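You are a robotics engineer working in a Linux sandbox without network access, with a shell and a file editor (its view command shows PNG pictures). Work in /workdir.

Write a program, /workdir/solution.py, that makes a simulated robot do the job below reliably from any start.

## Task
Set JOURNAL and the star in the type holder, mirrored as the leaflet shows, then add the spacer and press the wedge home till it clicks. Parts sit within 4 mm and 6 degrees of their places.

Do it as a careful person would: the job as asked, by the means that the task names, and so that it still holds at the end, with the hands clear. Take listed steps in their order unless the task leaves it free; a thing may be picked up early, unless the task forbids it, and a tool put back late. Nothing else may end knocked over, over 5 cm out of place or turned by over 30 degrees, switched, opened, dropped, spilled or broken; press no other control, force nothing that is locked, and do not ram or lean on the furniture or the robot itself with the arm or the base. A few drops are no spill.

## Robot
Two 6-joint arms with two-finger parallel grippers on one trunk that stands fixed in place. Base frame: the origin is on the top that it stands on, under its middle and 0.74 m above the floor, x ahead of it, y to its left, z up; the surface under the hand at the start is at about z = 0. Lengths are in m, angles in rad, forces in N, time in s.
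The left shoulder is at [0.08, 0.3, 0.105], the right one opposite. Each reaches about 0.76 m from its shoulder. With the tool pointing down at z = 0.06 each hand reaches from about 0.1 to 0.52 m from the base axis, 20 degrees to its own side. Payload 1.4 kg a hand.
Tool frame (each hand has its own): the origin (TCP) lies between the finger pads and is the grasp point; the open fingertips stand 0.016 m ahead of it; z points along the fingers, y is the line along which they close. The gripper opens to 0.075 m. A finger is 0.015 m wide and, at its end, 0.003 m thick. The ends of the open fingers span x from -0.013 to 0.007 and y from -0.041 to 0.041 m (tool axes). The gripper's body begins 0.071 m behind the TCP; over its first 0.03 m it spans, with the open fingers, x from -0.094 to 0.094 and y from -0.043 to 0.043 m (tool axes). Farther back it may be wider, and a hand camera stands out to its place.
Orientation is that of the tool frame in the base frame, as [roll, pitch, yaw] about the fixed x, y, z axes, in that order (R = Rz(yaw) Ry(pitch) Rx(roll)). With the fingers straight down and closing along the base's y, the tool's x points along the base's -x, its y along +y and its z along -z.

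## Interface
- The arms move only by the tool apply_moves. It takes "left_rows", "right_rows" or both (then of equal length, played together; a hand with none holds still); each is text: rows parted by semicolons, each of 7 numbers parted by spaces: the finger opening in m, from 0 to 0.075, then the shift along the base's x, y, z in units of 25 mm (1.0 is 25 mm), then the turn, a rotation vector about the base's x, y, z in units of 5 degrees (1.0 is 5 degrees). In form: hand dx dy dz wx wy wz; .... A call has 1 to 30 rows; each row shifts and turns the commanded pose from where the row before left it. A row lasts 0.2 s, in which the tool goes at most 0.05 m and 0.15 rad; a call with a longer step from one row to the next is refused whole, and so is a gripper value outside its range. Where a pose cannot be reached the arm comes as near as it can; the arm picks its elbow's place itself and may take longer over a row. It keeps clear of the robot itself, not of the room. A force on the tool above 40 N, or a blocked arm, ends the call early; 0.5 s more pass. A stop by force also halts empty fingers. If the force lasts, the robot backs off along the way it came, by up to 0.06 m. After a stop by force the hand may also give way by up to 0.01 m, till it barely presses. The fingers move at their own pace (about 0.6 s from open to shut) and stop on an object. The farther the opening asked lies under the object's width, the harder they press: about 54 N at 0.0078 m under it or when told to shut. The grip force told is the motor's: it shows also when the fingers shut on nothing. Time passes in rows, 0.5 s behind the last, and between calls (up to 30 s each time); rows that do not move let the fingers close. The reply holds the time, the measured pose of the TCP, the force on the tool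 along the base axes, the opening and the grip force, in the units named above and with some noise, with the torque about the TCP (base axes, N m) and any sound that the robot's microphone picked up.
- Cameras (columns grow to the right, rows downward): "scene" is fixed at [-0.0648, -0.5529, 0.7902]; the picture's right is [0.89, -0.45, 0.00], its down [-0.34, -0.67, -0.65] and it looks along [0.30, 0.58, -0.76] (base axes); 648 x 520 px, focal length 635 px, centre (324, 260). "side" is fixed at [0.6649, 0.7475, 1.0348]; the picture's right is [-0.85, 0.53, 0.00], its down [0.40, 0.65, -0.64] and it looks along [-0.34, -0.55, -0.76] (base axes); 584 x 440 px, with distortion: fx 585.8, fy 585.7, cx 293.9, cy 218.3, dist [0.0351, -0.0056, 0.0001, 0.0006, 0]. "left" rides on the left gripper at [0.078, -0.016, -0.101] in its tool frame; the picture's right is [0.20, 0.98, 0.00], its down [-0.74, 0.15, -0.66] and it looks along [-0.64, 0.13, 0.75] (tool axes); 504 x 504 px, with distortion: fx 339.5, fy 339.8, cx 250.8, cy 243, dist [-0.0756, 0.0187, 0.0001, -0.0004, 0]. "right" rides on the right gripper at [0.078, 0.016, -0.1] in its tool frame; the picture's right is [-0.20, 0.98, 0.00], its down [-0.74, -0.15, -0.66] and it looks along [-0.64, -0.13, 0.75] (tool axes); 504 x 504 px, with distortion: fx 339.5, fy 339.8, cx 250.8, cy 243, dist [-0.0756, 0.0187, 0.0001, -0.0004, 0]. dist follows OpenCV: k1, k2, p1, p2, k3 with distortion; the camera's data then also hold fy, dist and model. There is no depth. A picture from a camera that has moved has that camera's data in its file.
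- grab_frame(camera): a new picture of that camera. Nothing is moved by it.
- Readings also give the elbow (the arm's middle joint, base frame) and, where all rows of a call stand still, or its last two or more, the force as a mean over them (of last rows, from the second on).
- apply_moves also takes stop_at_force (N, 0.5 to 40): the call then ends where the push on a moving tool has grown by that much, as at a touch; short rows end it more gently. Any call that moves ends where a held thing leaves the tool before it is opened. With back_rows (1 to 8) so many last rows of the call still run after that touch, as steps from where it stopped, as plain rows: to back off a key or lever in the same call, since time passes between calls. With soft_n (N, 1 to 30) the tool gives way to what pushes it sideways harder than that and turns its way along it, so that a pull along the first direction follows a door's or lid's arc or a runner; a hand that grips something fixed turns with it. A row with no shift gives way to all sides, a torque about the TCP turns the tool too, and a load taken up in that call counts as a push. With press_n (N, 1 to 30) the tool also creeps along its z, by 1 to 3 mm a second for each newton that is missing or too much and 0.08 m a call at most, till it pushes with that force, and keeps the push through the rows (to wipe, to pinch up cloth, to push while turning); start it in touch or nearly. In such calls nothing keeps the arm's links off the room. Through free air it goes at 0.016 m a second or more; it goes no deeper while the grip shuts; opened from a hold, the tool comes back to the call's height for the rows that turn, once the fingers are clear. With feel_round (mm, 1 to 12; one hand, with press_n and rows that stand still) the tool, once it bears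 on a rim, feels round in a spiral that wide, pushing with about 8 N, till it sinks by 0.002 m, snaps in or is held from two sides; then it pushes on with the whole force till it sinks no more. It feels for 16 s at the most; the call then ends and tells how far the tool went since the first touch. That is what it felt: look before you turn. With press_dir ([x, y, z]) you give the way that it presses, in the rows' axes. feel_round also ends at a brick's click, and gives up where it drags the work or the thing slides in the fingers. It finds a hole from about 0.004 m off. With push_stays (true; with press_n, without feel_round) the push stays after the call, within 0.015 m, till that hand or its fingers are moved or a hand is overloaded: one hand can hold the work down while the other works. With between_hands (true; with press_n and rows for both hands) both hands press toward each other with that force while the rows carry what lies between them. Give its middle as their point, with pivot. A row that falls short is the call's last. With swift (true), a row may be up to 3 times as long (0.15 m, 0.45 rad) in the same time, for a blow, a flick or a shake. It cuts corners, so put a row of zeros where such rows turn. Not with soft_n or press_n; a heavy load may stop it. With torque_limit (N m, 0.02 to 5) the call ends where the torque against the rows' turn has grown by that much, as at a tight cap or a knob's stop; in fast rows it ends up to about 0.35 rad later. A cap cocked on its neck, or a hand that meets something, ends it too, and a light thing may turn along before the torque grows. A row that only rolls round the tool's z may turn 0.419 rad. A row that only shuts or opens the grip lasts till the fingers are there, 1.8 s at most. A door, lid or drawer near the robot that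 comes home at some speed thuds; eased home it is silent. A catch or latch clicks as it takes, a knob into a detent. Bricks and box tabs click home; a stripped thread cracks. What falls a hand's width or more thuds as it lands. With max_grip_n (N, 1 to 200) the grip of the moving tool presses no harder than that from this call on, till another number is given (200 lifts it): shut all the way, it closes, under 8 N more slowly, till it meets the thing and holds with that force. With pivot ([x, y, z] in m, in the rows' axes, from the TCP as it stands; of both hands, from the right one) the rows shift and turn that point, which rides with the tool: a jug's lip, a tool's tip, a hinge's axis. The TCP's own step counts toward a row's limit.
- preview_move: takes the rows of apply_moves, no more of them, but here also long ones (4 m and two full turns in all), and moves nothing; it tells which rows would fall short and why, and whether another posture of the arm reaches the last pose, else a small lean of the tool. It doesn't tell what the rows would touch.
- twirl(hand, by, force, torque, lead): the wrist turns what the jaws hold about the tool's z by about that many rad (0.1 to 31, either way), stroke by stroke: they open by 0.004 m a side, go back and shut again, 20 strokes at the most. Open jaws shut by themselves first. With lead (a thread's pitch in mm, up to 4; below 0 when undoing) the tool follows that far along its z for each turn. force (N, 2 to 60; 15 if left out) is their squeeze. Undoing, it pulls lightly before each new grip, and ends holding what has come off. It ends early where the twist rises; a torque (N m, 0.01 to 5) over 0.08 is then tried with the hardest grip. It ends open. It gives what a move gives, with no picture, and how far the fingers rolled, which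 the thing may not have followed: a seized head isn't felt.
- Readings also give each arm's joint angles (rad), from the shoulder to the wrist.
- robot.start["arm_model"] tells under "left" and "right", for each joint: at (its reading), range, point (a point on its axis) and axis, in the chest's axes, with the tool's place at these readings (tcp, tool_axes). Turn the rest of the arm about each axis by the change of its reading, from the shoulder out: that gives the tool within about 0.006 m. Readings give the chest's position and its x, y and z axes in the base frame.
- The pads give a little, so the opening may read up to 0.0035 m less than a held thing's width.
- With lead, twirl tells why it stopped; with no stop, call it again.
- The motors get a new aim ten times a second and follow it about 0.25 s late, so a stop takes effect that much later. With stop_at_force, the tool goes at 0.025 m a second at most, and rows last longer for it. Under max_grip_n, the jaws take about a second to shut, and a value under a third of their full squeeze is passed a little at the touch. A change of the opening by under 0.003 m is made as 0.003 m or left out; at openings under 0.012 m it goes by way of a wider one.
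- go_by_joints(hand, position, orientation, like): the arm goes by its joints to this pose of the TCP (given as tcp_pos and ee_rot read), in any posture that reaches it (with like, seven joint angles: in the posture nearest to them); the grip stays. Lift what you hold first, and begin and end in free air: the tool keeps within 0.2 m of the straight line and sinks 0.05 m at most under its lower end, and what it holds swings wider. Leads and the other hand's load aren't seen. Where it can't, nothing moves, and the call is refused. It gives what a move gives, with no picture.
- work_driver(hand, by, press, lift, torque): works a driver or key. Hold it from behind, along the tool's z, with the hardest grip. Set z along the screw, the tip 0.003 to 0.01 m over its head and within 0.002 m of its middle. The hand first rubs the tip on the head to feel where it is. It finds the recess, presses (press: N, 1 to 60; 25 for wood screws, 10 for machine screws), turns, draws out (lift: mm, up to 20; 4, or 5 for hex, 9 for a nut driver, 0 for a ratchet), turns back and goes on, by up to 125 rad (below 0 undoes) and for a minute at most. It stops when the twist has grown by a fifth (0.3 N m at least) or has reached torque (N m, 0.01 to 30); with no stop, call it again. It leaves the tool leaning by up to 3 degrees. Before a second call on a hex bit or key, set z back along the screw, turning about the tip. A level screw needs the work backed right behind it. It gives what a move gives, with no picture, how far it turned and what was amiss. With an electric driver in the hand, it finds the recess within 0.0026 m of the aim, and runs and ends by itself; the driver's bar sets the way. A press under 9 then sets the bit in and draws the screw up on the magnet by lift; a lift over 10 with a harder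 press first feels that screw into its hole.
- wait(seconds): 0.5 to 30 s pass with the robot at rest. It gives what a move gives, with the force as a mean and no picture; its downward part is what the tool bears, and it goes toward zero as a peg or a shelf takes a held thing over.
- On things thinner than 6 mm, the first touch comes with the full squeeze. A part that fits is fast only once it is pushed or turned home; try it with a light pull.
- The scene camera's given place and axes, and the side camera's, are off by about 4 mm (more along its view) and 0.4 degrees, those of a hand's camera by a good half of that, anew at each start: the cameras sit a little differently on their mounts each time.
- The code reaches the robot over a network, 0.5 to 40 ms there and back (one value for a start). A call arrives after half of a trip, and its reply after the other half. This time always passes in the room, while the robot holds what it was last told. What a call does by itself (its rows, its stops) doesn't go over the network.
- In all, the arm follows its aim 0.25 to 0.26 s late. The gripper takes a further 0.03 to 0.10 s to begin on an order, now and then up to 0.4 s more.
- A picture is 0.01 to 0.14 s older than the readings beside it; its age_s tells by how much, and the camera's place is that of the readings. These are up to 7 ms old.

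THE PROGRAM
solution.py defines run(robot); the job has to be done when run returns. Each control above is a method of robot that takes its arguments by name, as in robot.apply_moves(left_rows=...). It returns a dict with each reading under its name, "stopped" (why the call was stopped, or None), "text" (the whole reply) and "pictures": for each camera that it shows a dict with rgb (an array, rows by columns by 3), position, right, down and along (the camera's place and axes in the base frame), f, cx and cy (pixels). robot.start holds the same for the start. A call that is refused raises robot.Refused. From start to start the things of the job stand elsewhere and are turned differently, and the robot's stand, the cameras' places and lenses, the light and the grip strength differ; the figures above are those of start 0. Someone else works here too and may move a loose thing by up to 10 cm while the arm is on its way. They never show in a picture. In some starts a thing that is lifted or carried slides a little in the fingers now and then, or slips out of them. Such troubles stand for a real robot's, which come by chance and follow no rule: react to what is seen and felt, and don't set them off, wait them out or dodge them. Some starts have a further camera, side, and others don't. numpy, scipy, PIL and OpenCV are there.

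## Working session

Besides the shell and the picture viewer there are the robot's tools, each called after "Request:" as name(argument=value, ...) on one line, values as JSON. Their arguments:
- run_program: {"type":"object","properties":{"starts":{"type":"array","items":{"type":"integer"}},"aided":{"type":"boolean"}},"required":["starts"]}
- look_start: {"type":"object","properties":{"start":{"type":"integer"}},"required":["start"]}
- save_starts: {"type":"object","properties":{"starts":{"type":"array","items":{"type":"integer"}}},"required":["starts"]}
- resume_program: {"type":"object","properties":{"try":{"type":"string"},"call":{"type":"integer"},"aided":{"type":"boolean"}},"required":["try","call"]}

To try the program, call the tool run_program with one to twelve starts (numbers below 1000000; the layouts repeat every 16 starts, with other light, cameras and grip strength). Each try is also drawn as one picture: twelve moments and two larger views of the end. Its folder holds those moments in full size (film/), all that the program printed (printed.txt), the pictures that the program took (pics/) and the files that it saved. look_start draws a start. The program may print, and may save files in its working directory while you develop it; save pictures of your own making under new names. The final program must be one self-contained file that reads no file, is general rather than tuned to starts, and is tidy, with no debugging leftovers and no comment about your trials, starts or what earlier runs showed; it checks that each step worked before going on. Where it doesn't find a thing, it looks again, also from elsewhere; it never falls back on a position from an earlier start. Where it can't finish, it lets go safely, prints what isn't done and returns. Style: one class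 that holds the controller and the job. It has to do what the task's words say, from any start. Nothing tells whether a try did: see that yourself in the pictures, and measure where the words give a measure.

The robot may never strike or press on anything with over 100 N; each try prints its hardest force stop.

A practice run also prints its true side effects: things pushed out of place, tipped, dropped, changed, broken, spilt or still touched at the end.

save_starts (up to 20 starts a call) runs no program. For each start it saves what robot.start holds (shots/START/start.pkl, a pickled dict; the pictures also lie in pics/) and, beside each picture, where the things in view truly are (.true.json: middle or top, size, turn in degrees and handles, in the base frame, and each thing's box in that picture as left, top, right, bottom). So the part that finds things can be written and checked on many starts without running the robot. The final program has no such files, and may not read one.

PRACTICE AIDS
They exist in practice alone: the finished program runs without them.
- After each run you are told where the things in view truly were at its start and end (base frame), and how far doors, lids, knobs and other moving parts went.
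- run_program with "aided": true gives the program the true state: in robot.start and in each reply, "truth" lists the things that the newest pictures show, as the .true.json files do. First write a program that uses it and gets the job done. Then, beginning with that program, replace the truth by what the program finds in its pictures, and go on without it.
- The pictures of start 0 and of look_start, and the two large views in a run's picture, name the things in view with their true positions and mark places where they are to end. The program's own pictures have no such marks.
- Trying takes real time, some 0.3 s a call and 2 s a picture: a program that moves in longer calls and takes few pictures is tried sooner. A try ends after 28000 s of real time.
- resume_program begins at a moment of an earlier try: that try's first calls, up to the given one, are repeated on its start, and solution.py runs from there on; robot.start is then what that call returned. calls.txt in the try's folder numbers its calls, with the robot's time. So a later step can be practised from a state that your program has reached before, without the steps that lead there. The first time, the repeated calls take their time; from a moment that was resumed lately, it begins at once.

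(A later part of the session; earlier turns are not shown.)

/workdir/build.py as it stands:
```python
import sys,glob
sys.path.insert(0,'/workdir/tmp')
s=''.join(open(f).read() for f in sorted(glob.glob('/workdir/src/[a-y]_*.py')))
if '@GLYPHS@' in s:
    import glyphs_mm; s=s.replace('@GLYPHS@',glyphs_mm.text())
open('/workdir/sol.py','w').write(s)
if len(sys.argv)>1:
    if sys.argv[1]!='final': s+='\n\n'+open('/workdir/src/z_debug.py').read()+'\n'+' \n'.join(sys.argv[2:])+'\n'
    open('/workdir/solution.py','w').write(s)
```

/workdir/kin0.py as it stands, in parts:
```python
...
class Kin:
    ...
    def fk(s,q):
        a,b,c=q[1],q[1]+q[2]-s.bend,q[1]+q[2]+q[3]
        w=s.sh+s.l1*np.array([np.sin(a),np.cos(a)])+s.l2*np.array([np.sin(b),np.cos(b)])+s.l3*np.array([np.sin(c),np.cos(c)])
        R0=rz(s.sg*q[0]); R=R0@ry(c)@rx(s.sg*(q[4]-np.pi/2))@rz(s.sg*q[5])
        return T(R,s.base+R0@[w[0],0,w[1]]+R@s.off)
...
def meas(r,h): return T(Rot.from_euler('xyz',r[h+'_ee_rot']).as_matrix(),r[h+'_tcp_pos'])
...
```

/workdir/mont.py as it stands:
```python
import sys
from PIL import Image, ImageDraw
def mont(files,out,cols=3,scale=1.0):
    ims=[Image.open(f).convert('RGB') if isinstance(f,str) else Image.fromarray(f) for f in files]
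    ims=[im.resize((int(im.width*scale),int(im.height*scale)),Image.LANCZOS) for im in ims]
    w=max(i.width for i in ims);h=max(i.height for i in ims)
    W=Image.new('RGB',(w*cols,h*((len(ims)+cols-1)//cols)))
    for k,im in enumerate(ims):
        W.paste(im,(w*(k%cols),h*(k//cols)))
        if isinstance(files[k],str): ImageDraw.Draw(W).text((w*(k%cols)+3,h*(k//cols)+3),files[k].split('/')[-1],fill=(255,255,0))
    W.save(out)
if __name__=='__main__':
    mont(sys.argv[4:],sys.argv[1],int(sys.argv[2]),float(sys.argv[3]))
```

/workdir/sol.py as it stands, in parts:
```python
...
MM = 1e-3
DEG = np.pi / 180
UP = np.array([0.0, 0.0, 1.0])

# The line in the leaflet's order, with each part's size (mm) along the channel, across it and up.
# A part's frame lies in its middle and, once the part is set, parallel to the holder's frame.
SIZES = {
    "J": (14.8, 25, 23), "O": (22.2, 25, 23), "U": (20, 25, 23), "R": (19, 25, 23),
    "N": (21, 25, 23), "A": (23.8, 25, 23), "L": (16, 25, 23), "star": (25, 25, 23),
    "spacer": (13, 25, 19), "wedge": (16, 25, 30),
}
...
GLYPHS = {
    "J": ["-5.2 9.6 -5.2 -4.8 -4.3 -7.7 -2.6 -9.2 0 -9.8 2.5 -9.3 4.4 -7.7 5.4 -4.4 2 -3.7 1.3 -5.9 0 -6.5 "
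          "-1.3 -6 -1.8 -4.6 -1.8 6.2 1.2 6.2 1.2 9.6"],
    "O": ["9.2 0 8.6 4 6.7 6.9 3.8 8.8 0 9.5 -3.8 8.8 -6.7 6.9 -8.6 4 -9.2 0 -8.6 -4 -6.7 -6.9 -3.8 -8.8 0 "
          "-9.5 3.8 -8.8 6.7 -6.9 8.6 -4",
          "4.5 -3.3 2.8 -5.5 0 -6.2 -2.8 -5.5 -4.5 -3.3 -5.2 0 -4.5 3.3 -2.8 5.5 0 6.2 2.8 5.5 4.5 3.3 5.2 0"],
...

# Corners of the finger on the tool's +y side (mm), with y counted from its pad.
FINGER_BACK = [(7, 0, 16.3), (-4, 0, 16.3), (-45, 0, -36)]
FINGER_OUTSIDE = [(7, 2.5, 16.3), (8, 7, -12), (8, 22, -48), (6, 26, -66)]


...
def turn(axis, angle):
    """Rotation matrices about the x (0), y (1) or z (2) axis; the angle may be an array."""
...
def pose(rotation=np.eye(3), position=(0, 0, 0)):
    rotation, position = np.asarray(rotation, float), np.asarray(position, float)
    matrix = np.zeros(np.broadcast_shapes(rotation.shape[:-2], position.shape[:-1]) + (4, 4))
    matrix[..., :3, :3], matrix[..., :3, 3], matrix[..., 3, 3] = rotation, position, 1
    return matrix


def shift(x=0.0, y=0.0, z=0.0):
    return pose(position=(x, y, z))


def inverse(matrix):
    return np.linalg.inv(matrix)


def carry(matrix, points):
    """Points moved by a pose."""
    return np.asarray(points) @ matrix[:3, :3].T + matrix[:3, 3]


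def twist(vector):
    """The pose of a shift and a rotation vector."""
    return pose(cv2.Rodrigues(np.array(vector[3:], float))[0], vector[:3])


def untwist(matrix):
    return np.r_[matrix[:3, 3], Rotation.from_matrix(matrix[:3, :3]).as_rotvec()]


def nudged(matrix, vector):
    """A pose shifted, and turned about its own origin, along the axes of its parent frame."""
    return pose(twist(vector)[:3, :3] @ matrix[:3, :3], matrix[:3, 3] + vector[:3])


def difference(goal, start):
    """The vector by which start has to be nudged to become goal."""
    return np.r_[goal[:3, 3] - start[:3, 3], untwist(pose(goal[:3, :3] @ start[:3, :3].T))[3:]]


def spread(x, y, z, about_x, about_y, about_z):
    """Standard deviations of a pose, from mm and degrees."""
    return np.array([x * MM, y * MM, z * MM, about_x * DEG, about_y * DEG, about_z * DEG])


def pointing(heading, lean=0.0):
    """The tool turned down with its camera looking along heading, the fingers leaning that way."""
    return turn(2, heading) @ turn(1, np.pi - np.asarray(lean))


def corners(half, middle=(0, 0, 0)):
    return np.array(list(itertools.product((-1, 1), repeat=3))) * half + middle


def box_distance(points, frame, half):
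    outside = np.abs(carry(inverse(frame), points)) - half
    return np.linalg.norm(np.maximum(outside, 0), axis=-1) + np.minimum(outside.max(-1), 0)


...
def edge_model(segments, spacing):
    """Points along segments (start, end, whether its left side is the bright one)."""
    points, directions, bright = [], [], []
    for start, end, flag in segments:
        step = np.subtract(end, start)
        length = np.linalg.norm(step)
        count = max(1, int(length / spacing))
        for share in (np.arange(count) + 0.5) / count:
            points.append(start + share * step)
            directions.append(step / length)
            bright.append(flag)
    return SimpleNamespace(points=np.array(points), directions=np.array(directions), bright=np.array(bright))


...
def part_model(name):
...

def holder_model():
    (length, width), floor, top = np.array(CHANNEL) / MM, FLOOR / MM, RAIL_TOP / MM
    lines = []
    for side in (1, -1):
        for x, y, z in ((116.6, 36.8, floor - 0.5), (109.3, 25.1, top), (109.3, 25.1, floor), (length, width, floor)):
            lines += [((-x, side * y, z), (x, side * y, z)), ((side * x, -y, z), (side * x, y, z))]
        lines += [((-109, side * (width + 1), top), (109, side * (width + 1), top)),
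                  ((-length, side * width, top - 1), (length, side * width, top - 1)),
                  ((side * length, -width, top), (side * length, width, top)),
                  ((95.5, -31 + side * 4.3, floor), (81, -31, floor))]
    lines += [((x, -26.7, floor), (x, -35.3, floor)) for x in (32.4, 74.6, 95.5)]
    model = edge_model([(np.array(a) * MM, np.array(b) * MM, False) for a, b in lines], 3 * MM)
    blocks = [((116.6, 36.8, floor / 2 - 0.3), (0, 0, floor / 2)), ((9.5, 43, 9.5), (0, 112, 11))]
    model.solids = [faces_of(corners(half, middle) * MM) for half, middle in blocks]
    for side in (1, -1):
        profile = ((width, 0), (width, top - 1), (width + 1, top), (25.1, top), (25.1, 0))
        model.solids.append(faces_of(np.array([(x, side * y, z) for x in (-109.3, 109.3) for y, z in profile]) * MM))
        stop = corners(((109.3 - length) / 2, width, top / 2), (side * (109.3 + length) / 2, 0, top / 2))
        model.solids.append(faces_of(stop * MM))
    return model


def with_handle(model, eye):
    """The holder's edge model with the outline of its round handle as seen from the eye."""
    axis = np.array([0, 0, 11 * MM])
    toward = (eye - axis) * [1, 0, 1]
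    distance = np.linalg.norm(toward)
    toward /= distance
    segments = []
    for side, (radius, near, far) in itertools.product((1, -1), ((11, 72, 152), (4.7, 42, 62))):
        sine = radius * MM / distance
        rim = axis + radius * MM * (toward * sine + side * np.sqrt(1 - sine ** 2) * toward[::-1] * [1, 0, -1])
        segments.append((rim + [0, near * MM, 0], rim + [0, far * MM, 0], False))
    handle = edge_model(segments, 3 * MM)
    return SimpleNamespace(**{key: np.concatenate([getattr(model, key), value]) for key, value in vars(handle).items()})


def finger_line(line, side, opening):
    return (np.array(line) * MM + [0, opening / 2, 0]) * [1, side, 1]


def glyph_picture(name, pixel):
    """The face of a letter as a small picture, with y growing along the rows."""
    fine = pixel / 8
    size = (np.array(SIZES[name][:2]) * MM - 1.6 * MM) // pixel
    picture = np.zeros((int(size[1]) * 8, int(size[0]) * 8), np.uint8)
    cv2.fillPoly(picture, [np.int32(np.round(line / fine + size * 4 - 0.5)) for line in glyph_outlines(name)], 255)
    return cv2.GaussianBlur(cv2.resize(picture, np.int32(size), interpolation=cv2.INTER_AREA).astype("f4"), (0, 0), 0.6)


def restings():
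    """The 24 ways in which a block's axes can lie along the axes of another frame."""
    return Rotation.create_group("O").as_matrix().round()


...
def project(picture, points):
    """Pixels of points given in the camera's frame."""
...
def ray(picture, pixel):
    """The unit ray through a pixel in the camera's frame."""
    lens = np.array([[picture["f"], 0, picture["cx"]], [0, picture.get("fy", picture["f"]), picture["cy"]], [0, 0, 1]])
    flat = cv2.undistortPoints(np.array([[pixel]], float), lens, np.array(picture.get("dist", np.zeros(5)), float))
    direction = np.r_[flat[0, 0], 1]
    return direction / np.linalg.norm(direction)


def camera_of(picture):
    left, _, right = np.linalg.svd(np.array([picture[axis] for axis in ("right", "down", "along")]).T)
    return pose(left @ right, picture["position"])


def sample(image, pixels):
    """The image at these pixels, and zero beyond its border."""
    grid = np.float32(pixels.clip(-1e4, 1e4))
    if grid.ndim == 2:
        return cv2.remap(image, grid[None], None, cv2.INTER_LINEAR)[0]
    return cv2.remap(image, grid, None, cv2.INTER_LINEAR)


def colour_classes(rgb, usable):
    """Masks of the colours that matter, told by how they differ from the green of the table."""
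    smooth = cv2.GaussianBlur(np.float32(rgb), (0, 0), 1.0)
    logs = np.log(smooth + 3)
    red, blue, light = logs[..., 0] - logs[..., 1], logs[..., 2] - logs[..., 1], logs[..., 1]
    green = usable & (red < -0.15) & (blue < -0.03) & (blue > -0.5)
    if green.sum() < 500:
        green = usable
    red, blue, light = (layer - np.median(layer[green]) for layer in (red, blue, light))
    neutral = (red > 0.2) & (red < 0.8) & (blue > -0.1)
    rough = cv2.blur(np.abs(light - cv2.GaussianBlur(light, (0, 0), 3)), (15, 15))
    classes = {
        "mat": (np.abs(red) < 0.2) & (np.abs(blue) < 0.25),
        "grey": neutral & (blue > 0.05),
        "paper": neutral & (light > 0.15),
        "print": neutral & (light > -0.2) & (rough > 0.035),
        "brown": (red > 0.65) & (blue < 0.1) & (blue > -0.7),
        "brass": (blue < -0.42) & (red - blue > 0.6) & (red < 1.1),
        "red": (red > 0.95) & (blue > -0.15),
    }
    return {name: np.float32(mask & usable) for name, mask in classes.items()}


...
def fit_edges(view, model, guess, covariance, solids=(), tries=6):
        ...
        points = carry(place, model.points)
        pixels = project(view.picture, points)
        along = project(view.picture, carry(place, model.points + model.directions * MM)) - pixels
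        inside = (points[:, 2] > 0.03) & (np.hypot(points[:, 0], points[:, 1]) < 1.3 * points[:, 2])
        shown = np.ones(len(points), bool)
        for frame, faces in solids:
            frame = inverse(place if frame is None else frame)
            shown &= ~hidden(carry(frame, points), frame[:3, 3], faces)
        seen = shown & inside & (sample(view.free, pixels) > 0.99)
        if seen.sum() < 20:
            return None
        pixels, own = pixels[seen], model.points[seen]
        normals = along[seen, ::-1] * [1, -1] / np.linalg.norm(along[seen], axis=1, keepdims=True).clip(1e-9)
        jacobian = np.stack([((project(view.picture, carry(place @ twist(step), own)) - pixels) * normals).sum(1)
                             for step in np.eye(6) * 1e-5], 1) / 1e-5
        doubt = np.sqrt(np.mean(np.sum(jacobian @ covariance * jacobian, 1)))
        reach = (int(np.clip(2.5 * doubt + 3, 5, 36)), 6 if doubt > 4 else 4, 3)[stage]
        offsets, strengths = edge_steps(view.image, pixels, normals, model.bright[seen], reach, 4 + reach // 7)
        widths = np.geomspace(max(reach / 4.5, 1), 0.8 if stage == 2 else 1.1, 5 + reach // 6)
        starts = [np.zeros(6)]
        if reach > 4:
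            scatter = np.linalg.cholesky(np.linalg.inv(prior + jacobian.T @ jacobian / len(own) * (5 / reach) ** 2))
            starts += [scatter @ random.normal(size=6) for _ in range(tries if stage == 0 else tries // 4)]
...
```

View /workdir/tmp/a.png

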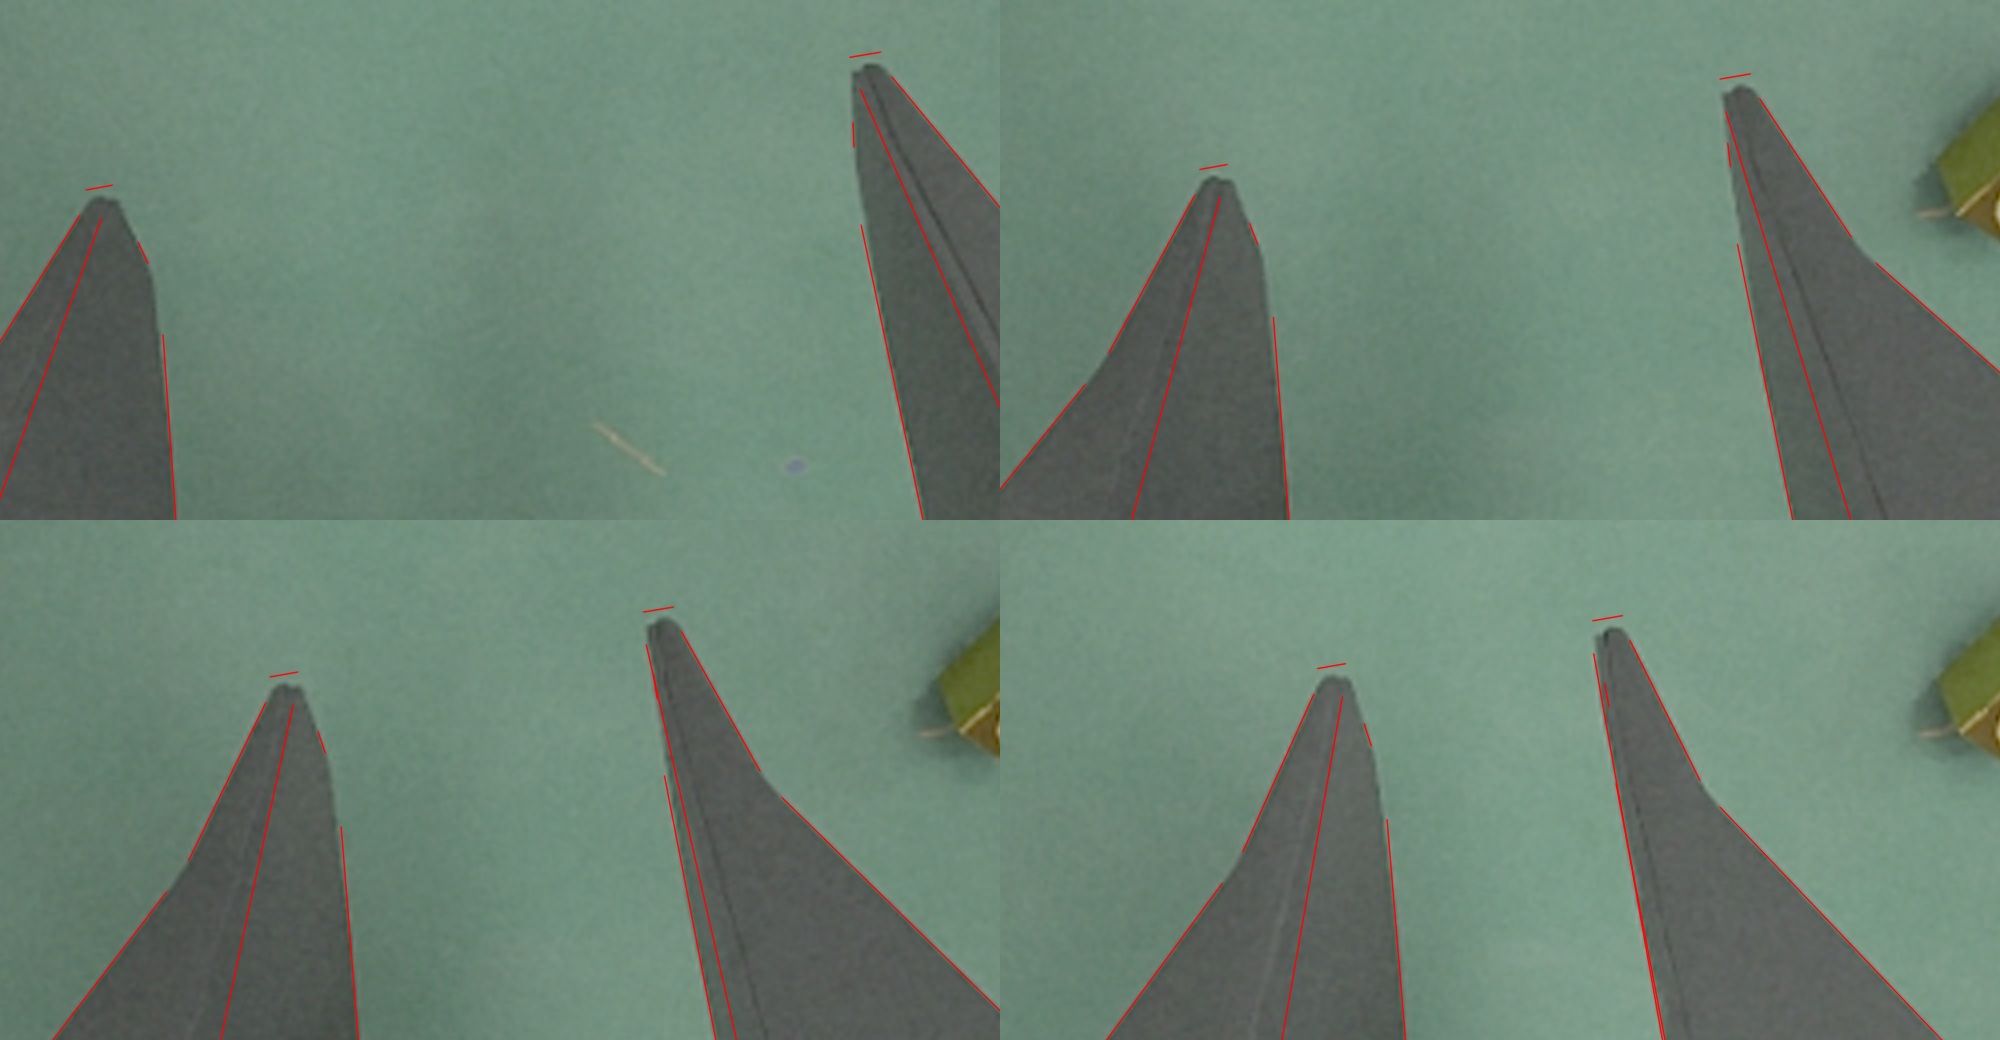

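```bash
cd /workdir && python3 - <<'E'
s=open('src/a_head.py').read()
def rep(a,b):
    global s
    assert s.count(a)==1,a
    s=s.replace(a,b)
rep('''# Corners of the finger on the tool's +y side (mm), with y counted from its pad.
FINGER_BACK = [(7, 0, 16.3), (-4, 0, 16.3), (-45, 0, -36)]
FINGER_OUTSIDE = [(7, 2.5, 16.3), (8, 7, -12), (8, 22, -48), (6, 26, -66)]
''','''# A finger in the tool's frame (mm, y counted from its pad): the edges of its outline in the hand's
# camera, and its cross-sections as z, the x of its back and its thickness.
FINGER_EDGES = [((-9.5, -0.35, 11), (-48.8, 2.2, -32)), ((6, 3.3, 13), (6, 7.4, -10)), ((6.2, 8.6, -14), (6.2, 22, -46))]
FINGER_SECTIONS = [(16.2, -4, 3), (-12, -31, 8), (-62, -76, 28)]
FINGER_FRONT = 7
FINGERTIP = np.array([1.5, 0, 16.2]) * MM

# Each arm's errors in the filter, as mean and standard deviation: joint offsets, sag per N m of weight,
# backlash, joint errors that change with the posture, the pose of its base and the pose of its camera.
ARM_ERRORS = np.concatenate([
    np.array([[0, 0, 0, 0, 0, 0], [2, 2, 2, 2, 2, 2]]) * DEG,
    np.array([[0, 0.1, 0.1, 0.8, 0.8, 0], [0, 0.1, 0.15, 0.4, 0.4, 0.5]]) * DEG,
    np.array([[-0.12, 0, 0, 0, 0, 0], [0.06, 0.02, 0.02, 0.04, 0.08, 0.15]]) * DEG,
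    np.array([[0, 0, 0, 0, 0, 0], [0.1, 0.08, 0.12, 0.25, 0.25, 0.3]]) * DEG,
    np.array([[0, 0, 0, 0, 0, 0], [1.5 * MM, 1.5 * MM, 1.5 * MM, 0.3 * DEG, 0.3 * DEG, 0]]),
    np.array([[0, 0, 0, 0, 0, 0], [1.5 * MM, 1.5 * MM, 3 * MM, 0.25 * DEG, 0.25 * DEG, 0.25 * DEG]]),
], 1)
OFFSET, SAG, BACKLASH, DRIFT, BASE, MOUNT = (slice(first, first + 6) for first in range(0, 36, 6))
FRICTION = np.array([0.13, 0.24, 0.27, 0.18, 0.21, 0.25]) * 0.8 * DEG  # how far a joint trails its command
''')
rep('''UP = np.array([0.0, 0.0, 1.0])
''','''UP = np.array([0.0, 0.0, 1.0])
HANDS = ("left", "right")
''')
a=s.index('def carry('); b=s.index('def spread(')
s=s[:a]+'''def carry(matrix, points):
    """Points moved by a pose, or by each of several poses."""
    origin = matrix[:3, 3] if matrix.ndim == 2 else matrix[..., None, :3, 3]
    return np.asarray(points) @ matrix[..., :3, :3].swapaxes(-1, -2) + origin


def twist(vector):
    """The pose of a shift and a rotation vector."""
    rotation = Rotation.from_rotvec(np.array(vector[..., 3:]).reshape(-1, 3)).as_matrix()
    return pose(rotation.reshape(vector.shape[:-1] + (3, 3)), vector[..., :3])


def untwist(matrix):
    rotation = Rotation.from_matrix(matrix[..., :3, :3].reshape(-1, 3, 3)).as_rotvec()
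    return np.concatenate([matrix[..., :3, 3], rotation.reshape(matrix.shape[:-2] + (3,))], -1)


def nudged(matrix, vector):
    """A pose shifted, and turned about its own origin, along the axes of its parent frame."""
    return pose(twist(vector)[..., :3, :3] @ matrix[..., :3, :3], matrix[..., :3, 3] + vector[..., :3])


def difference(goal, start):
    """The vector by which start has to be nudged to become goal."""
    rotation = goal[..., :3, :3] @ start[..., :3, :3].swapaxes(-1, -2)
    return untwist(pose(rotation, goal[..., :3, 3] - start[..., :3, 3]))


def length(vectors):
    return np.linalg.norm(vectors, axis=-1)


'''+s[b:]
rep('''def inverse(matrix):
    return np.linalg.inv(matrix)
''','''def inverse(matrix):
    back = matrix[..., :3, :3].swapaxes(-1, -2)
    return pose(back, -(back @ matrix[..., :3, 3:])[..., 0])
''')
rep('np.linalg.norm(np.maximum(outside, 0), axis=-1)','length(np.maximum(outside, 0))')
rep('''        length = np.linalg.norm(step)
        count = max(1, int(length / spacing))''','''        count = max(1, int(length(step) / spacing))''')
rep('directions.append(step / length)','directions.append(step / length(step))')
a=s.index('def holder_model('); b=s.index('def with_handle(')
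s=s[:a]+s[a:b].replace('length','reach')+s[b:]
a=s.index('def finger_line('); b=s.index('def glyph_picture(')
s=s[:a]+'''def on_finger(points, side, opening):
    return (np.array(points) * MM + [0, opening / 2, 0]) * [1, side, 1]


def finger_model(opening):
    return edge_model([(*on_finger(edge, side, opening), False) for edge in FINGER_EDGES for side in (1, -1)], 1.5 * MM)


def hand_hulls(opening):
    """The corners of convex solids that hold the fingers and the gripper's body."""
    rings = [[(x, y, z) for x in (back - 0.5, FINGER_FRONT + 0.5) for y in (0, thickness + 0.5)]
             for z, back, thickness in FINGER_SECTIONS]
    fingers = [on_finger(low + high, side, opening) for low, high in zip(rings, rings[1:]) for side in (1, -1)]
    return fingers + [corners((51, 70, 23), (-43, 0, -78)) * MM]


def hand_balls(opening, camera_side):
    """Balls (x, y, z and radius in the tool's frame) that stand for the hand when it must not touch."""
    levels = np.array(FINGER_SECTIONS)[::-1].T
    finger = []
    for z in (16.2, 11, 4, -5, -16, -30, -46):
        back, thickness = np.interp(z, levels[0], levels[1]), np.interp(z, levels[0], levels[2])
        finger += [(FINGER_FRONT, 0, z), (FINGER_FRONT, thickness, z), (back, 0, z), ((back + 7) / 2, thickness, z)]
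    balls = [(*point, 0) for side in (1, -1) for point in on_finger(finger, side, opening) / MM]
    balls += [(x, y, -76, 16) for x in (-79, -44, -8) for y in (-30, 0, 30)] + [(-94, y, -62, 0) for y in (-30, 0, 30)]
    balls += [(x, camera_side * 16 + y, z, 0) for x, z in ((86, -93), (100, -109.5)) for y in (-18, 18)]
    balls += [(84, camera_side * 16, -110, 15), (50, 0, -112, 16), (15, 0, -108, 16), (-44, 0, -120, 34)]
    return np.array(balls) * MM


'''+s[b:]
rep('(sample(view.free, pixels) > 0.99)','(sample(view.open, pixels) > 0.99)')
rep('''(project(view.picture, carry(place @ twist(step), own)) - pixels) * normals).sum(1)
                             for step in np.eye(6) * 1e-5], 1) / 1e-5''','@@')
a=s.index('        jacobian = np.stack([(@@'); b=s.index('@@')+2
s=s[:a]+'''        moved = project(view.picture, carry(place @ twist(np.eye(6) * 1e-5), own))
        jacobian = ((moved - pixels) * normals).sum(-1).T / 1e-5'''+s[b:]
rep('''"brown": (red > 0.65) & (blue < 0.1) & (blue > -0.7),
        "brass": (blue < -0.42) & (red - blue > 0.6) & (red < 1.1),
        "red": (red > 0.95) & (blue > -0.15),''','''"brown": (red > 0.45) & (blue < 0.1) & (blue > -0.6) & (light < 0),
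        "brass": (blue < -0.22) & (red > 0.1) & (red - blue > 0.55) & (red < 1.2),
        "red": (red > 0.9) & (blue > -0.15),''')
open('src/a_head.py','w').write(s)
E
cat > src/b_find.py <<'E'


def find_blobs(view):
    """Patches of a part's colour and size, each with the spot on the table where the part would stand."""
    found = []
    for colour, smallest, largest in (("brass", 130, 3500), ("red", 150, 1600), ("grey", 130, 1000)):
        mask = cv2.morphologyEx(np.uint8(view.colours[colour]), cv2.MORPH_CLOSE, np.ones((5, 5), np.uint8))
        mask = cv2.morphologyEx(mask, cv2.MORPH_OPEN, np.ones((3, 3), np.uint8))
        for outline in cv2.findContours(mask, cv2.RETR_EXTERNAL, cv2.CHAIN_APPROX_NONE)[0]:
            if len(outline) < 12:
                continue
            patch = cv2.drawContours(np.zeros_like(mask), [outline], 0, 1, cv2.FILLED)
            moments = cv2.moments(patch, True)
            middle = np.array([moments["m10"], moments["m01"]]) / moments["m00"]
            sight = ray(view.picture, middle)
            direction = view.camera[:3, :3] @ sight
            distance = (view.camera[2, 3] - 16 * MM) / max(-direction[2], 1e-3)
            area = moments["m00"] * sight[2] ** 3 * (distance / view.picture["f"] / MM) ** 2
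            if direction[2] > -0.3 or not smallest < area < largest:
                continue
            rim = cv2.dilate(patch, np.ones((11, 11), np.uint8)) > cv2.dilate(patch, np.ones((5, 5), np.uint8))
            found.append(SimpleNamespace(
                colour=colour, patch=patch, middle=middle, distance=distance,
                spot=view.camera[:3, 3] + distance * direction, whole=view.free[rim].mean() > 0.9,
                on_mat=view.colours["mat"][rim].sum() > 0.5 * view.free[rim].sum()))
    return found


def read_face(view, spot, names):
    """The likeness, name and pose of each letter that may stand upright near the spot, likeliest first."""
    pixel, radius, height = 0.7 * MM, 36, SIZES["J"][2] * MM
    steps = np.arange(-radius, radius + 1) * pixel
    grid = np.stack(np.meshgrid(steps, steps, [height / 2]), -1)[:, :, 0]
    brightness = np.sqrt(view.image[..., 0] + view.image[..., 1])
    faces, best = {name: glyph_picture(name, pixel) for name in names}, {}
    for heading in np.arange(0, 360, 8) * DEG:
        frame = pose(turn(2, heading), spot + [0, 0, height / 2 - 16 * MM])
        patch = sample(brightness, project(view.picture, carry(inverse(view.camera) @ frame, grid)))
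        for name, face in faces.items():
            _, likeness, _, corner = cv2.minMaxLoc(cv2.matchTemplate(patch, face, cv2.TM_CCOEFF_NORMED))
            if name not in best or likeness > best[name][0]:
                middle = corner + (np.array(face.shape[::-1]) - 1) / 2 - radius
                best[name] = likeness, name, frame @ shift(*middle * pixel)
    return sorted(best.values(), key=lambda entry: -entry[0])


def match_outline(view, blob, name, model):
    """The overlap with the blob and the pose for each way in which the part may lie there, best first."""
    left, top, width, height = cv2.boundingRect(blob.patch) + np.array([-30, -30, 60, 60])
    patch = cv2.copyMakeBorder(blob.patch, *[30] * 4, cv2.BORDER_CONSTANT)[top + 30:, left + 30:][:height, :width]
    from_table, matches = inverse(view.camera), []
    for resting in restings():
        rest = np.abs(resting[2]) @ model.half
        shape = model.hull @ resting.T
        if name == "spacer":
            shape = shape[shape[:, 2] > 0]
        options = []
        for heading in np.arange(0, 90, 7.5) * DEG:
            frame = pose(turn(2, heading), blob.spot + [0, 0, rest - 16 * MM])
            for _ in range(2):
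                outline = cv2.convexHull(np.float32(project(view.picture, carry(from_table @ frame, shape))))[:, 0]
                moments = cv2.moments(outline)
                miss = blob.middle - np.array([moments["m10"], moments["m01"]]) / moments["m00"]
                direction = view.camera[:3, :3] @ ray(view.picture, project(view.picture, (from_table @ frame)[:3, 3]) + miss)
                frame[:3, 3] += view.camera[:3, 3] - frame[:3, 3] + direction * (frame[2, 3] - view.camera[2, 3]) / direction[2]
            drawn = cv2.fillConvexPoly(np.zeros_like(patch), np.int32((outline + miss - (left, top)) * 8), 1, shift=3)
            options.append(((drawn & patch).sum() / (drawn | patch).sum(), name, frame @ pose(resting)))
        matches.append(max(options, key=lambda entry: entry[0]))
    return sorted(matches, key=lambda entry: -entry[0])
E
cat > src/c_arm.py <<'E'


# -------------------------------------------------------------------------------------------- arms

def read_tool(reply, hand):
    return pose(Rotation.from_euler("xyz", reply[f"{hand}_ee_rot"]).as_matrix(), reply[f"{hand}_tcp_pos"])


def arm_geometry(start, hand):
    """An arm's sizes: it swings about z, three joints pitch it, one tilts the hand and one rolls it."""
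    model, moving = start["arm_model"][hand], [0, 1, 3, 4, 5, 6]
    chest = UP * start["chest position"][2]
    joints, points = np.array(model["at"])[moving], np.array(model["point"])[moving] + chest
    arm = SimpleNamespace(limits=np.array(model["range"])[moving].T, sign=np.sign(model["axis"][0][2]),
                          base=points[0] * [1, 1, 0], offset=np.zeros(3))
    flat = (points - arm.base) @ turn(2, arm.sign * joints[0]) * [1, 0, 1]
    links = np.diff(flat[1:5], axis=0)
    arm.shoulder, arm.lengths = flat[1], length(links)
    arm.bend = joints[1] + joints[2] - np.arctan2(links[1, 0], links[1, 2])
    arm.offset = carry(inverse(forward(arm, joints)), model["tcp"] + chest)
    return arm


def skeleton(arm, joints):
    """The shoulder, the elbow and the two wrist joints."""
    pitches = np.cumsum(joints[..., 1:4], -1) - [0, arm.bend, 0]
    links = np.stack([np.sin(pitches), 0 * pitches, np.cos(pitches)], -1) * arm.lengths[:, None]
    flat = arm.shoulder + np.tri(4, 3, -1) @ links
    return flat @ turn(2, -arm.sign * joints[..., 0]) + arm.base


def forward(arm, joints):
    rotation = (turn(2, arm.sign * joints[..., 0]) @ turn(1, joints[..., 1:4].sum(-1))
                @ turn(0, arm.sign * (joints[..., 4] - np.pi / 2)) @ turn(2, arm.sign * joints[..., 5]))
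    return pose(rotation, skeleton(arm, joints)[..., 3, :] + rotation @ arm.offset)


def solve(arm, tool):
    """The joints for poses of the tool, whatever their limits; NaN where the arm is too short."""
    wrist = tool[..., :3, 3] - tool[..., :3, :3] @ arm.offset - arm.base
    swing = np.arctan2(wrist[..., 1], wrist[..., 0])
    rotation = turn(2, -swing) @ tool[..., :3, :3]
    pitch = np.arctan2(rotation[..., 0, 2], rotation[..., 2, 2]) % (2 * np.pi)
    tilt, roll = -np.arcsin(rotation[..., 1, 2].clip(-1, 1)), np.arctan2(rotation[..., 1, 0], rotation[..., 1, 1])
    upper, fore, last = arm.lengths
    out = length(wrist[..., :2]) - arm.shoulder[0] - last * np.sin(pitch)
    up = wrist[..., 2] - arm.shoulder[2] - last * np.cos(pitch)
    cosine = (out ** 2 + up ** 2 - upper ** 2 - fore ** 2) / (2 * upper * fore)
    elbow = np.arccos(np.where(np.abs(cosine) < 1, cosine, np.nan))
    shoulder = np.arctan2(out, up) - np.arctan2(fore * np.sin(elbow), upper + fore * cosine)
    return np.stack([arm.sign * swing, shoulder, elbow + arm.bend, pitch - shoulder - elbow - arm.bend,
                     np.pi / 2 + arm.sign * tilt, arm.sign * roll], -1)


def leeway(arm, joints):
    """The angle left to the nearest joint limit, to a straight elbow or to a wrist above the base."""
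    limits = np.minimum(joints - arm.limits[0], arm.limits[1] - joints).min(-1)
    wrist = length((skeleton(arm, joints)[..., 3, :] - arm.base)[..., :2])
    return np.nan_to_num(np.min([limits, (joints[..., 2] - arm.bend - 0.2) / 2, (wrist - 0.08) * 4], 0), nan=-1)


def give(arm, joints, errors):
    """How far the joints truly stand from their readings."""
    pitches = np.cumsum(joints[..., 1:4], -1) - [0, arm.bend, 0]
    tilt, roll = arm.sign * (joints[..., 4] - np.pi / 2), arm.sign * joints[..., 5]
    tilted = turn(1, pitches[..., 2]) @ turn(0, tilt)
    lever = tilted @ turn(2, roll) @ [0.08, 0, 0.55]
    torque = np.cross(lever, -UP)
    pitching = np.cumsum((np.sin(pitches) * [7.5, 4.7, 0.8])[..., ::-1], -1)[..., ::-1] + lever[..., :1]
    wrist = arm.sign * np.einsum("...i,...ij->...j", torque, tilted[..., ::2])
    weight = np.concatenate([0 * lever[..., :1], pitching, wrist], -1)
    return errors[..., OFFSET] + errors[..., SAG] * weight + errors[..., BACKLASH] * arm.slack + errors[..., DRIFT]


def on_base(arm, errors):
    return shift(*arm.base) @ twist(errors[..., BASE]) @ shift(*-arm.base)


def true_tool(arm, joints, errors):
    return on_base(arm, errors) @ forward(arm, joints + give(arm, joints, errors))


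def link_balls(arm, joints):
    """Balls (x, y, z, radius) along the upper arm, the forearm and the wrist."""
    places = np.r_[0:2:0.2, 2, 2.5, 3]
    shares = np.stack([np.interp(places, range(4), one) for one in np.eye(4)], 1)
    middles = shares @ skeleton(arm, joints)
    radii = np.where(np.abs(places - 1) < 0.3, 0.055, 0.04)
    return np.concatenate([middles, np.broadcast_to(radii[:, None], middles.shape[:-1] + (1,))], -1)
E
python3 build.py && cat > t9.py <<'E'
from sol import *
import pickle,time
from mont import mont
from kin0 import meas,Kin
np.set_printoptions(suppress=True,precision=2,linewidth=200)
S=pickle.load(open('shots/0/start.pkl','rb'))
for h in HANDS:
    a=arm_geometry(S,h); k=Kin(S,h); q=np.random.uniform(*a.limits,(5,6))*[1,.3,.3,.3,1,1]+[0,.3,1,.8,0,0]
    print(a.lengths*1e3,a.offset*1e3,a.shoulder*1e3,np.abs(forward(a,q)-np.array([k.fk(x) for x in q])).max(),np.abs(solve(a,forward(a,q))-q).max())
W={15:'J',22:'O',20:'U',19:'R',21:'N',24:'A',16:'L',25:'star'}
def nm(t): return 'spacer' if 'spacer' in t['name'] else 'wedge' if 'wedge' in t['name'] else W[round(t['size'][0]*1e3)]
def mkview(p,tool,g):
    cam=camera_of(p); op=np.zeros(p['rgb'].shape[:2],np.uint8); op[4:-4,4:-4]=1; m=np.zeros_like(op)
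    for hull in hand_hulls(g): cv2.fillConvexPoly(m,cv2.convexHull(np.int32(project(p,carry(inverse(cam)@tool,hull)))),1)
    free=(op>0)&(cv2.dilate(m,np.ones((15,15),np.uint8))==0)
    return SimpleNamespace(picture=p,image=np.float32(p['rgb']),camera=cam,open=np.float32(op),free=np.float32(free),colours=colour_classes(p['rgb'],free))
def paint(v):
    im=v.picture['rgb']//2
    for c,col in(('mat',(0,70,0)),('grey',(200,200,200)),('brown',(160,80,20)),('brass',(255,255,0)),('red',(255,0,0))): im[v.colours[c]>0]=col
    return im
models={n:part_model(n) for n in SIZES}
if __name__=='__main__':
  ims=[];out=[]
  for st in (0,4,5,9,13,22):
    L=[l for l in pickle.load(open(f'runs/007_start{st}/log.pkl','rb')) if isinstance(l['tag'],tuple)]; o=[]; t0=time.time()
    for i,l in enumerate(L):
        t=l['tag'][1]; n=nm(t); v=mkview(l['pic'],meas(l['read'],l['cam']),.075)
        B=[b for b in find_blobs(v) if length((b.spot-t['centre'])[:2])<.035 and b.colour=={'spacer':'grey','wedge':'red'}.get(n,'brass')]
        if i%9==0: ims.append(paint(v)[:400])
        if not B: o.append(n+':none'); continue
        b=B[0]
        R=read_face(v,b.spot,list(GLYPHS)) if n in GLYPHS else match_outline(v,b,n,models[n])
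        yaw=np.arctan2(R[0][2][1,0],R[0][2][0,0])/DEG
        o.append('%s:%s %.2f/%.2f %d'%(n[:2],R[0][1][:2],R[0][0],R[1][0],(yaw-t['yaw']+180)%360-180) if n in GLYPHS else '%s %.2f z%.0f'%(n[:2],R[0][0],R[0][2][2,3]*1e3))
        out.append((st,i,n,t,R,b.whole))
    print(st,round((time.time()-t0)/len(L),2),' | '.join(o))
  pickle.dump(out,open('tmp/rec.pkl','wb')); mont(ims,'tmp/a.png',6,.65)
E
python3 t9.py
```

```text
[264.02 252.28  83.85] [ 44.01  -0.01 156.43] [ 20.    0.  105.4] 0.01043060350223654 4.704570066849101e-15
[264.04 252.26  83.81] [ 44.05   0.02 156.4 ] [ 20.    0.  105.4] 0.009026811984208072 6.661338147750939e-16
0 0.06 J:J 0.94/0.65 -2 | J:J 0.89/0.69 -2 | J:J 0.94/0.66 -2 | O:O 0.91/0.64 179 | O:O 0.90/0.68 171 | O:O 0.95/0.67 -4 | R:R 0.94/0.69 -6 | R:R 0.95/0.71 -6 | R:R 0.95/0.73 -6 | sp 0.95 z10 | we 0.96 z8 | we 0.97 z8 | we 0.95 z8 | U:U 0.89/0.82 -2 | U:U 0.90/0.82 -2 | U:U 0.93/0.82 -2 | N:N 0.93/0.76 3 | N:N 0.94/0.77 3 | N:N 0.96/0.77 3 | A:A 0.97/0.75 1 | A:A 0.96/0.76 1 | A:A 0.97/0.80 1 | L:L 0.94/0.61 -2 | L:L 0.94/0.68 -2 | L:L 0.94/0.71 -2 | star:none | star:none | star:none
4 0.06 J:none | J:none | J:none | R:R 0.89/0.74 5 | R:R 0.89/0.74 5 | R:R 0.91/0.73 5 | sp 0.91 z9 | sp 0.91 z10 | sp 0.92 z10 | we 0.94 z8 | we 0.95 z8 | we 0.93 z8 | N:N 0.94/0.70 1 | N:N 0.92/0.72 1 | N:N 0.96/0.77 1 | A:A 0.97/0.78 0 | A:A 0.98/0.79 0 | A:A 0.95/0.80 0 | L:L 0.97/0.62 -1 | L:L 0.85/0.67 -1 | L:L 0.96/0.69 -1 | st:st 0.92/0.64 -74 | st:st 0.91/0.64 -74
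5 0.06 J:J 0.94/0.64 -3 | J:J 0.93/0.67 -3 | J:J 0.96/0.69 -3 | O:O 0.90/0.67 172 | O:O 0.89/0.66 -180 | O:O 0.94/0.72 -180 | R:R 0.93/0.64 1 | R:R 0.92/0.75 1 | R:R 0.94/0.74 1 | sp 0.97 z10 | sp 0.98 z10 | sp 0.96 z10 | we 0.97 z8 | we 0.97 z8 | we 0.95 z8 | U:U 0.98/0.78 1 | U:U 0.94/0.81 1 | U:U 0.99/0.79 1 | N:N 0.98/0.80 -178 | N:N 0.98/0.72 -178 | N:N 0.97/0.71 -178 | A:A 0.97/0.69 1 | A:A 0.97/0.74 1 | A:A 0.99/0.68 1 | L:L 0.96/0.67 -1 | L:L 0.94/0.66 -1 | L:L 0.97/0.64 -1 | st:st 0.93/0.63 -74 | st:st 0.93/0.66 -74 | st:st 0.94/0.66 -2
9 0.06 we 0.94 z8 | we 0.95 z8 | we 0.94 z8 | U:U 0.94/0.76 3 | U:U 0.91/0.73 3 | U:U 0.95/0.77 3 | N:N 0.95/0.71 179 | N:N 0.93/0.65 3 | N:N 0.94/0.74 3 | A:A 0.93/0.70 3 | A:A 0.92/0.74 3 | A:A 0.94/0.76 3 | st:st 0.96/0.61 2 | st:st 0.95/0.60 2 | st:st 0.96/0.65 -69
13 0.06 R:R 0.96/0.64 1 | R:R 0.92/0.64 1 | R:R 0.94/0.72 1 | we 0.93 z8 | we 0.95 z8 | we 0.95 z8 | J:J 0.92/0.74 -3 | J:J 0.96/0.74 -3 | J:J 0.94/0.75 -3 | O:O 0.90/0.73 175 | O:J 0.93/0.70 143 | O:J 0.91/0.68 143 | U:U 0.92/0.76 -6 | U:U 0.87/0.77 2 | U:U 0.98/0.76 2 | N:N 0.95/0.74 179 | N:N 0.94/0.75 179 | N:N 0.94/0.76 179 | A:A 0.94/0.74 0 | A:U 0.87/0.76 -48 | A:A 0.93/0.81 7 | L:L 0.95/0.71 8 | L:L 0.93/0.70 0 | L:L 0.94/0.69 0 | st:st 0.91/0.64 -3 | st:st 0.94/0.69 -3 | st:st 0.94/0.67 5 | spacer:none | spacer:none | spacer:none
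22 0.06 J:J 0.91/0.68 -3 | J:J 0.86/0.74 -3 | J:J 0.89/0.74 5 | O:O 0.86/0.67 -4 | O:O 0.88/0.68 -180 | O:O 0.92/0.69 -180 | R:R 0.91/0.67 -4 | R:R 0.93/0.63 -4 | R:R 0.93/0.70 -4 | sp 0.92 z10 | sp 0.91 z9 | sp 0.91 z10 | we 0.95 z8 | we 0.94 z8 | we 0.98 z8 | U:U 0.97/0.80 -5 | U:U 0.96/0.79 -5 | U:U 0.97/0.80 -5 | N:N 0.96/0.77 -8 | N:N 0.94/0.67 -8 | N:N 0.98/0.76 -8 | A:A 0.98/0.72 -7 | A:A 0.97/0.81 -7 | A:A 0.98/0.79 -7 | L:L 0.95/0.67 -9 | L:L 0.96/0.66 -9 | L:L 0.97/0.65 -9 | st:st 0.91/0.62 -10 | st:st 0.92/0.63 -10 | st:st 0.94/0.66 -10
```

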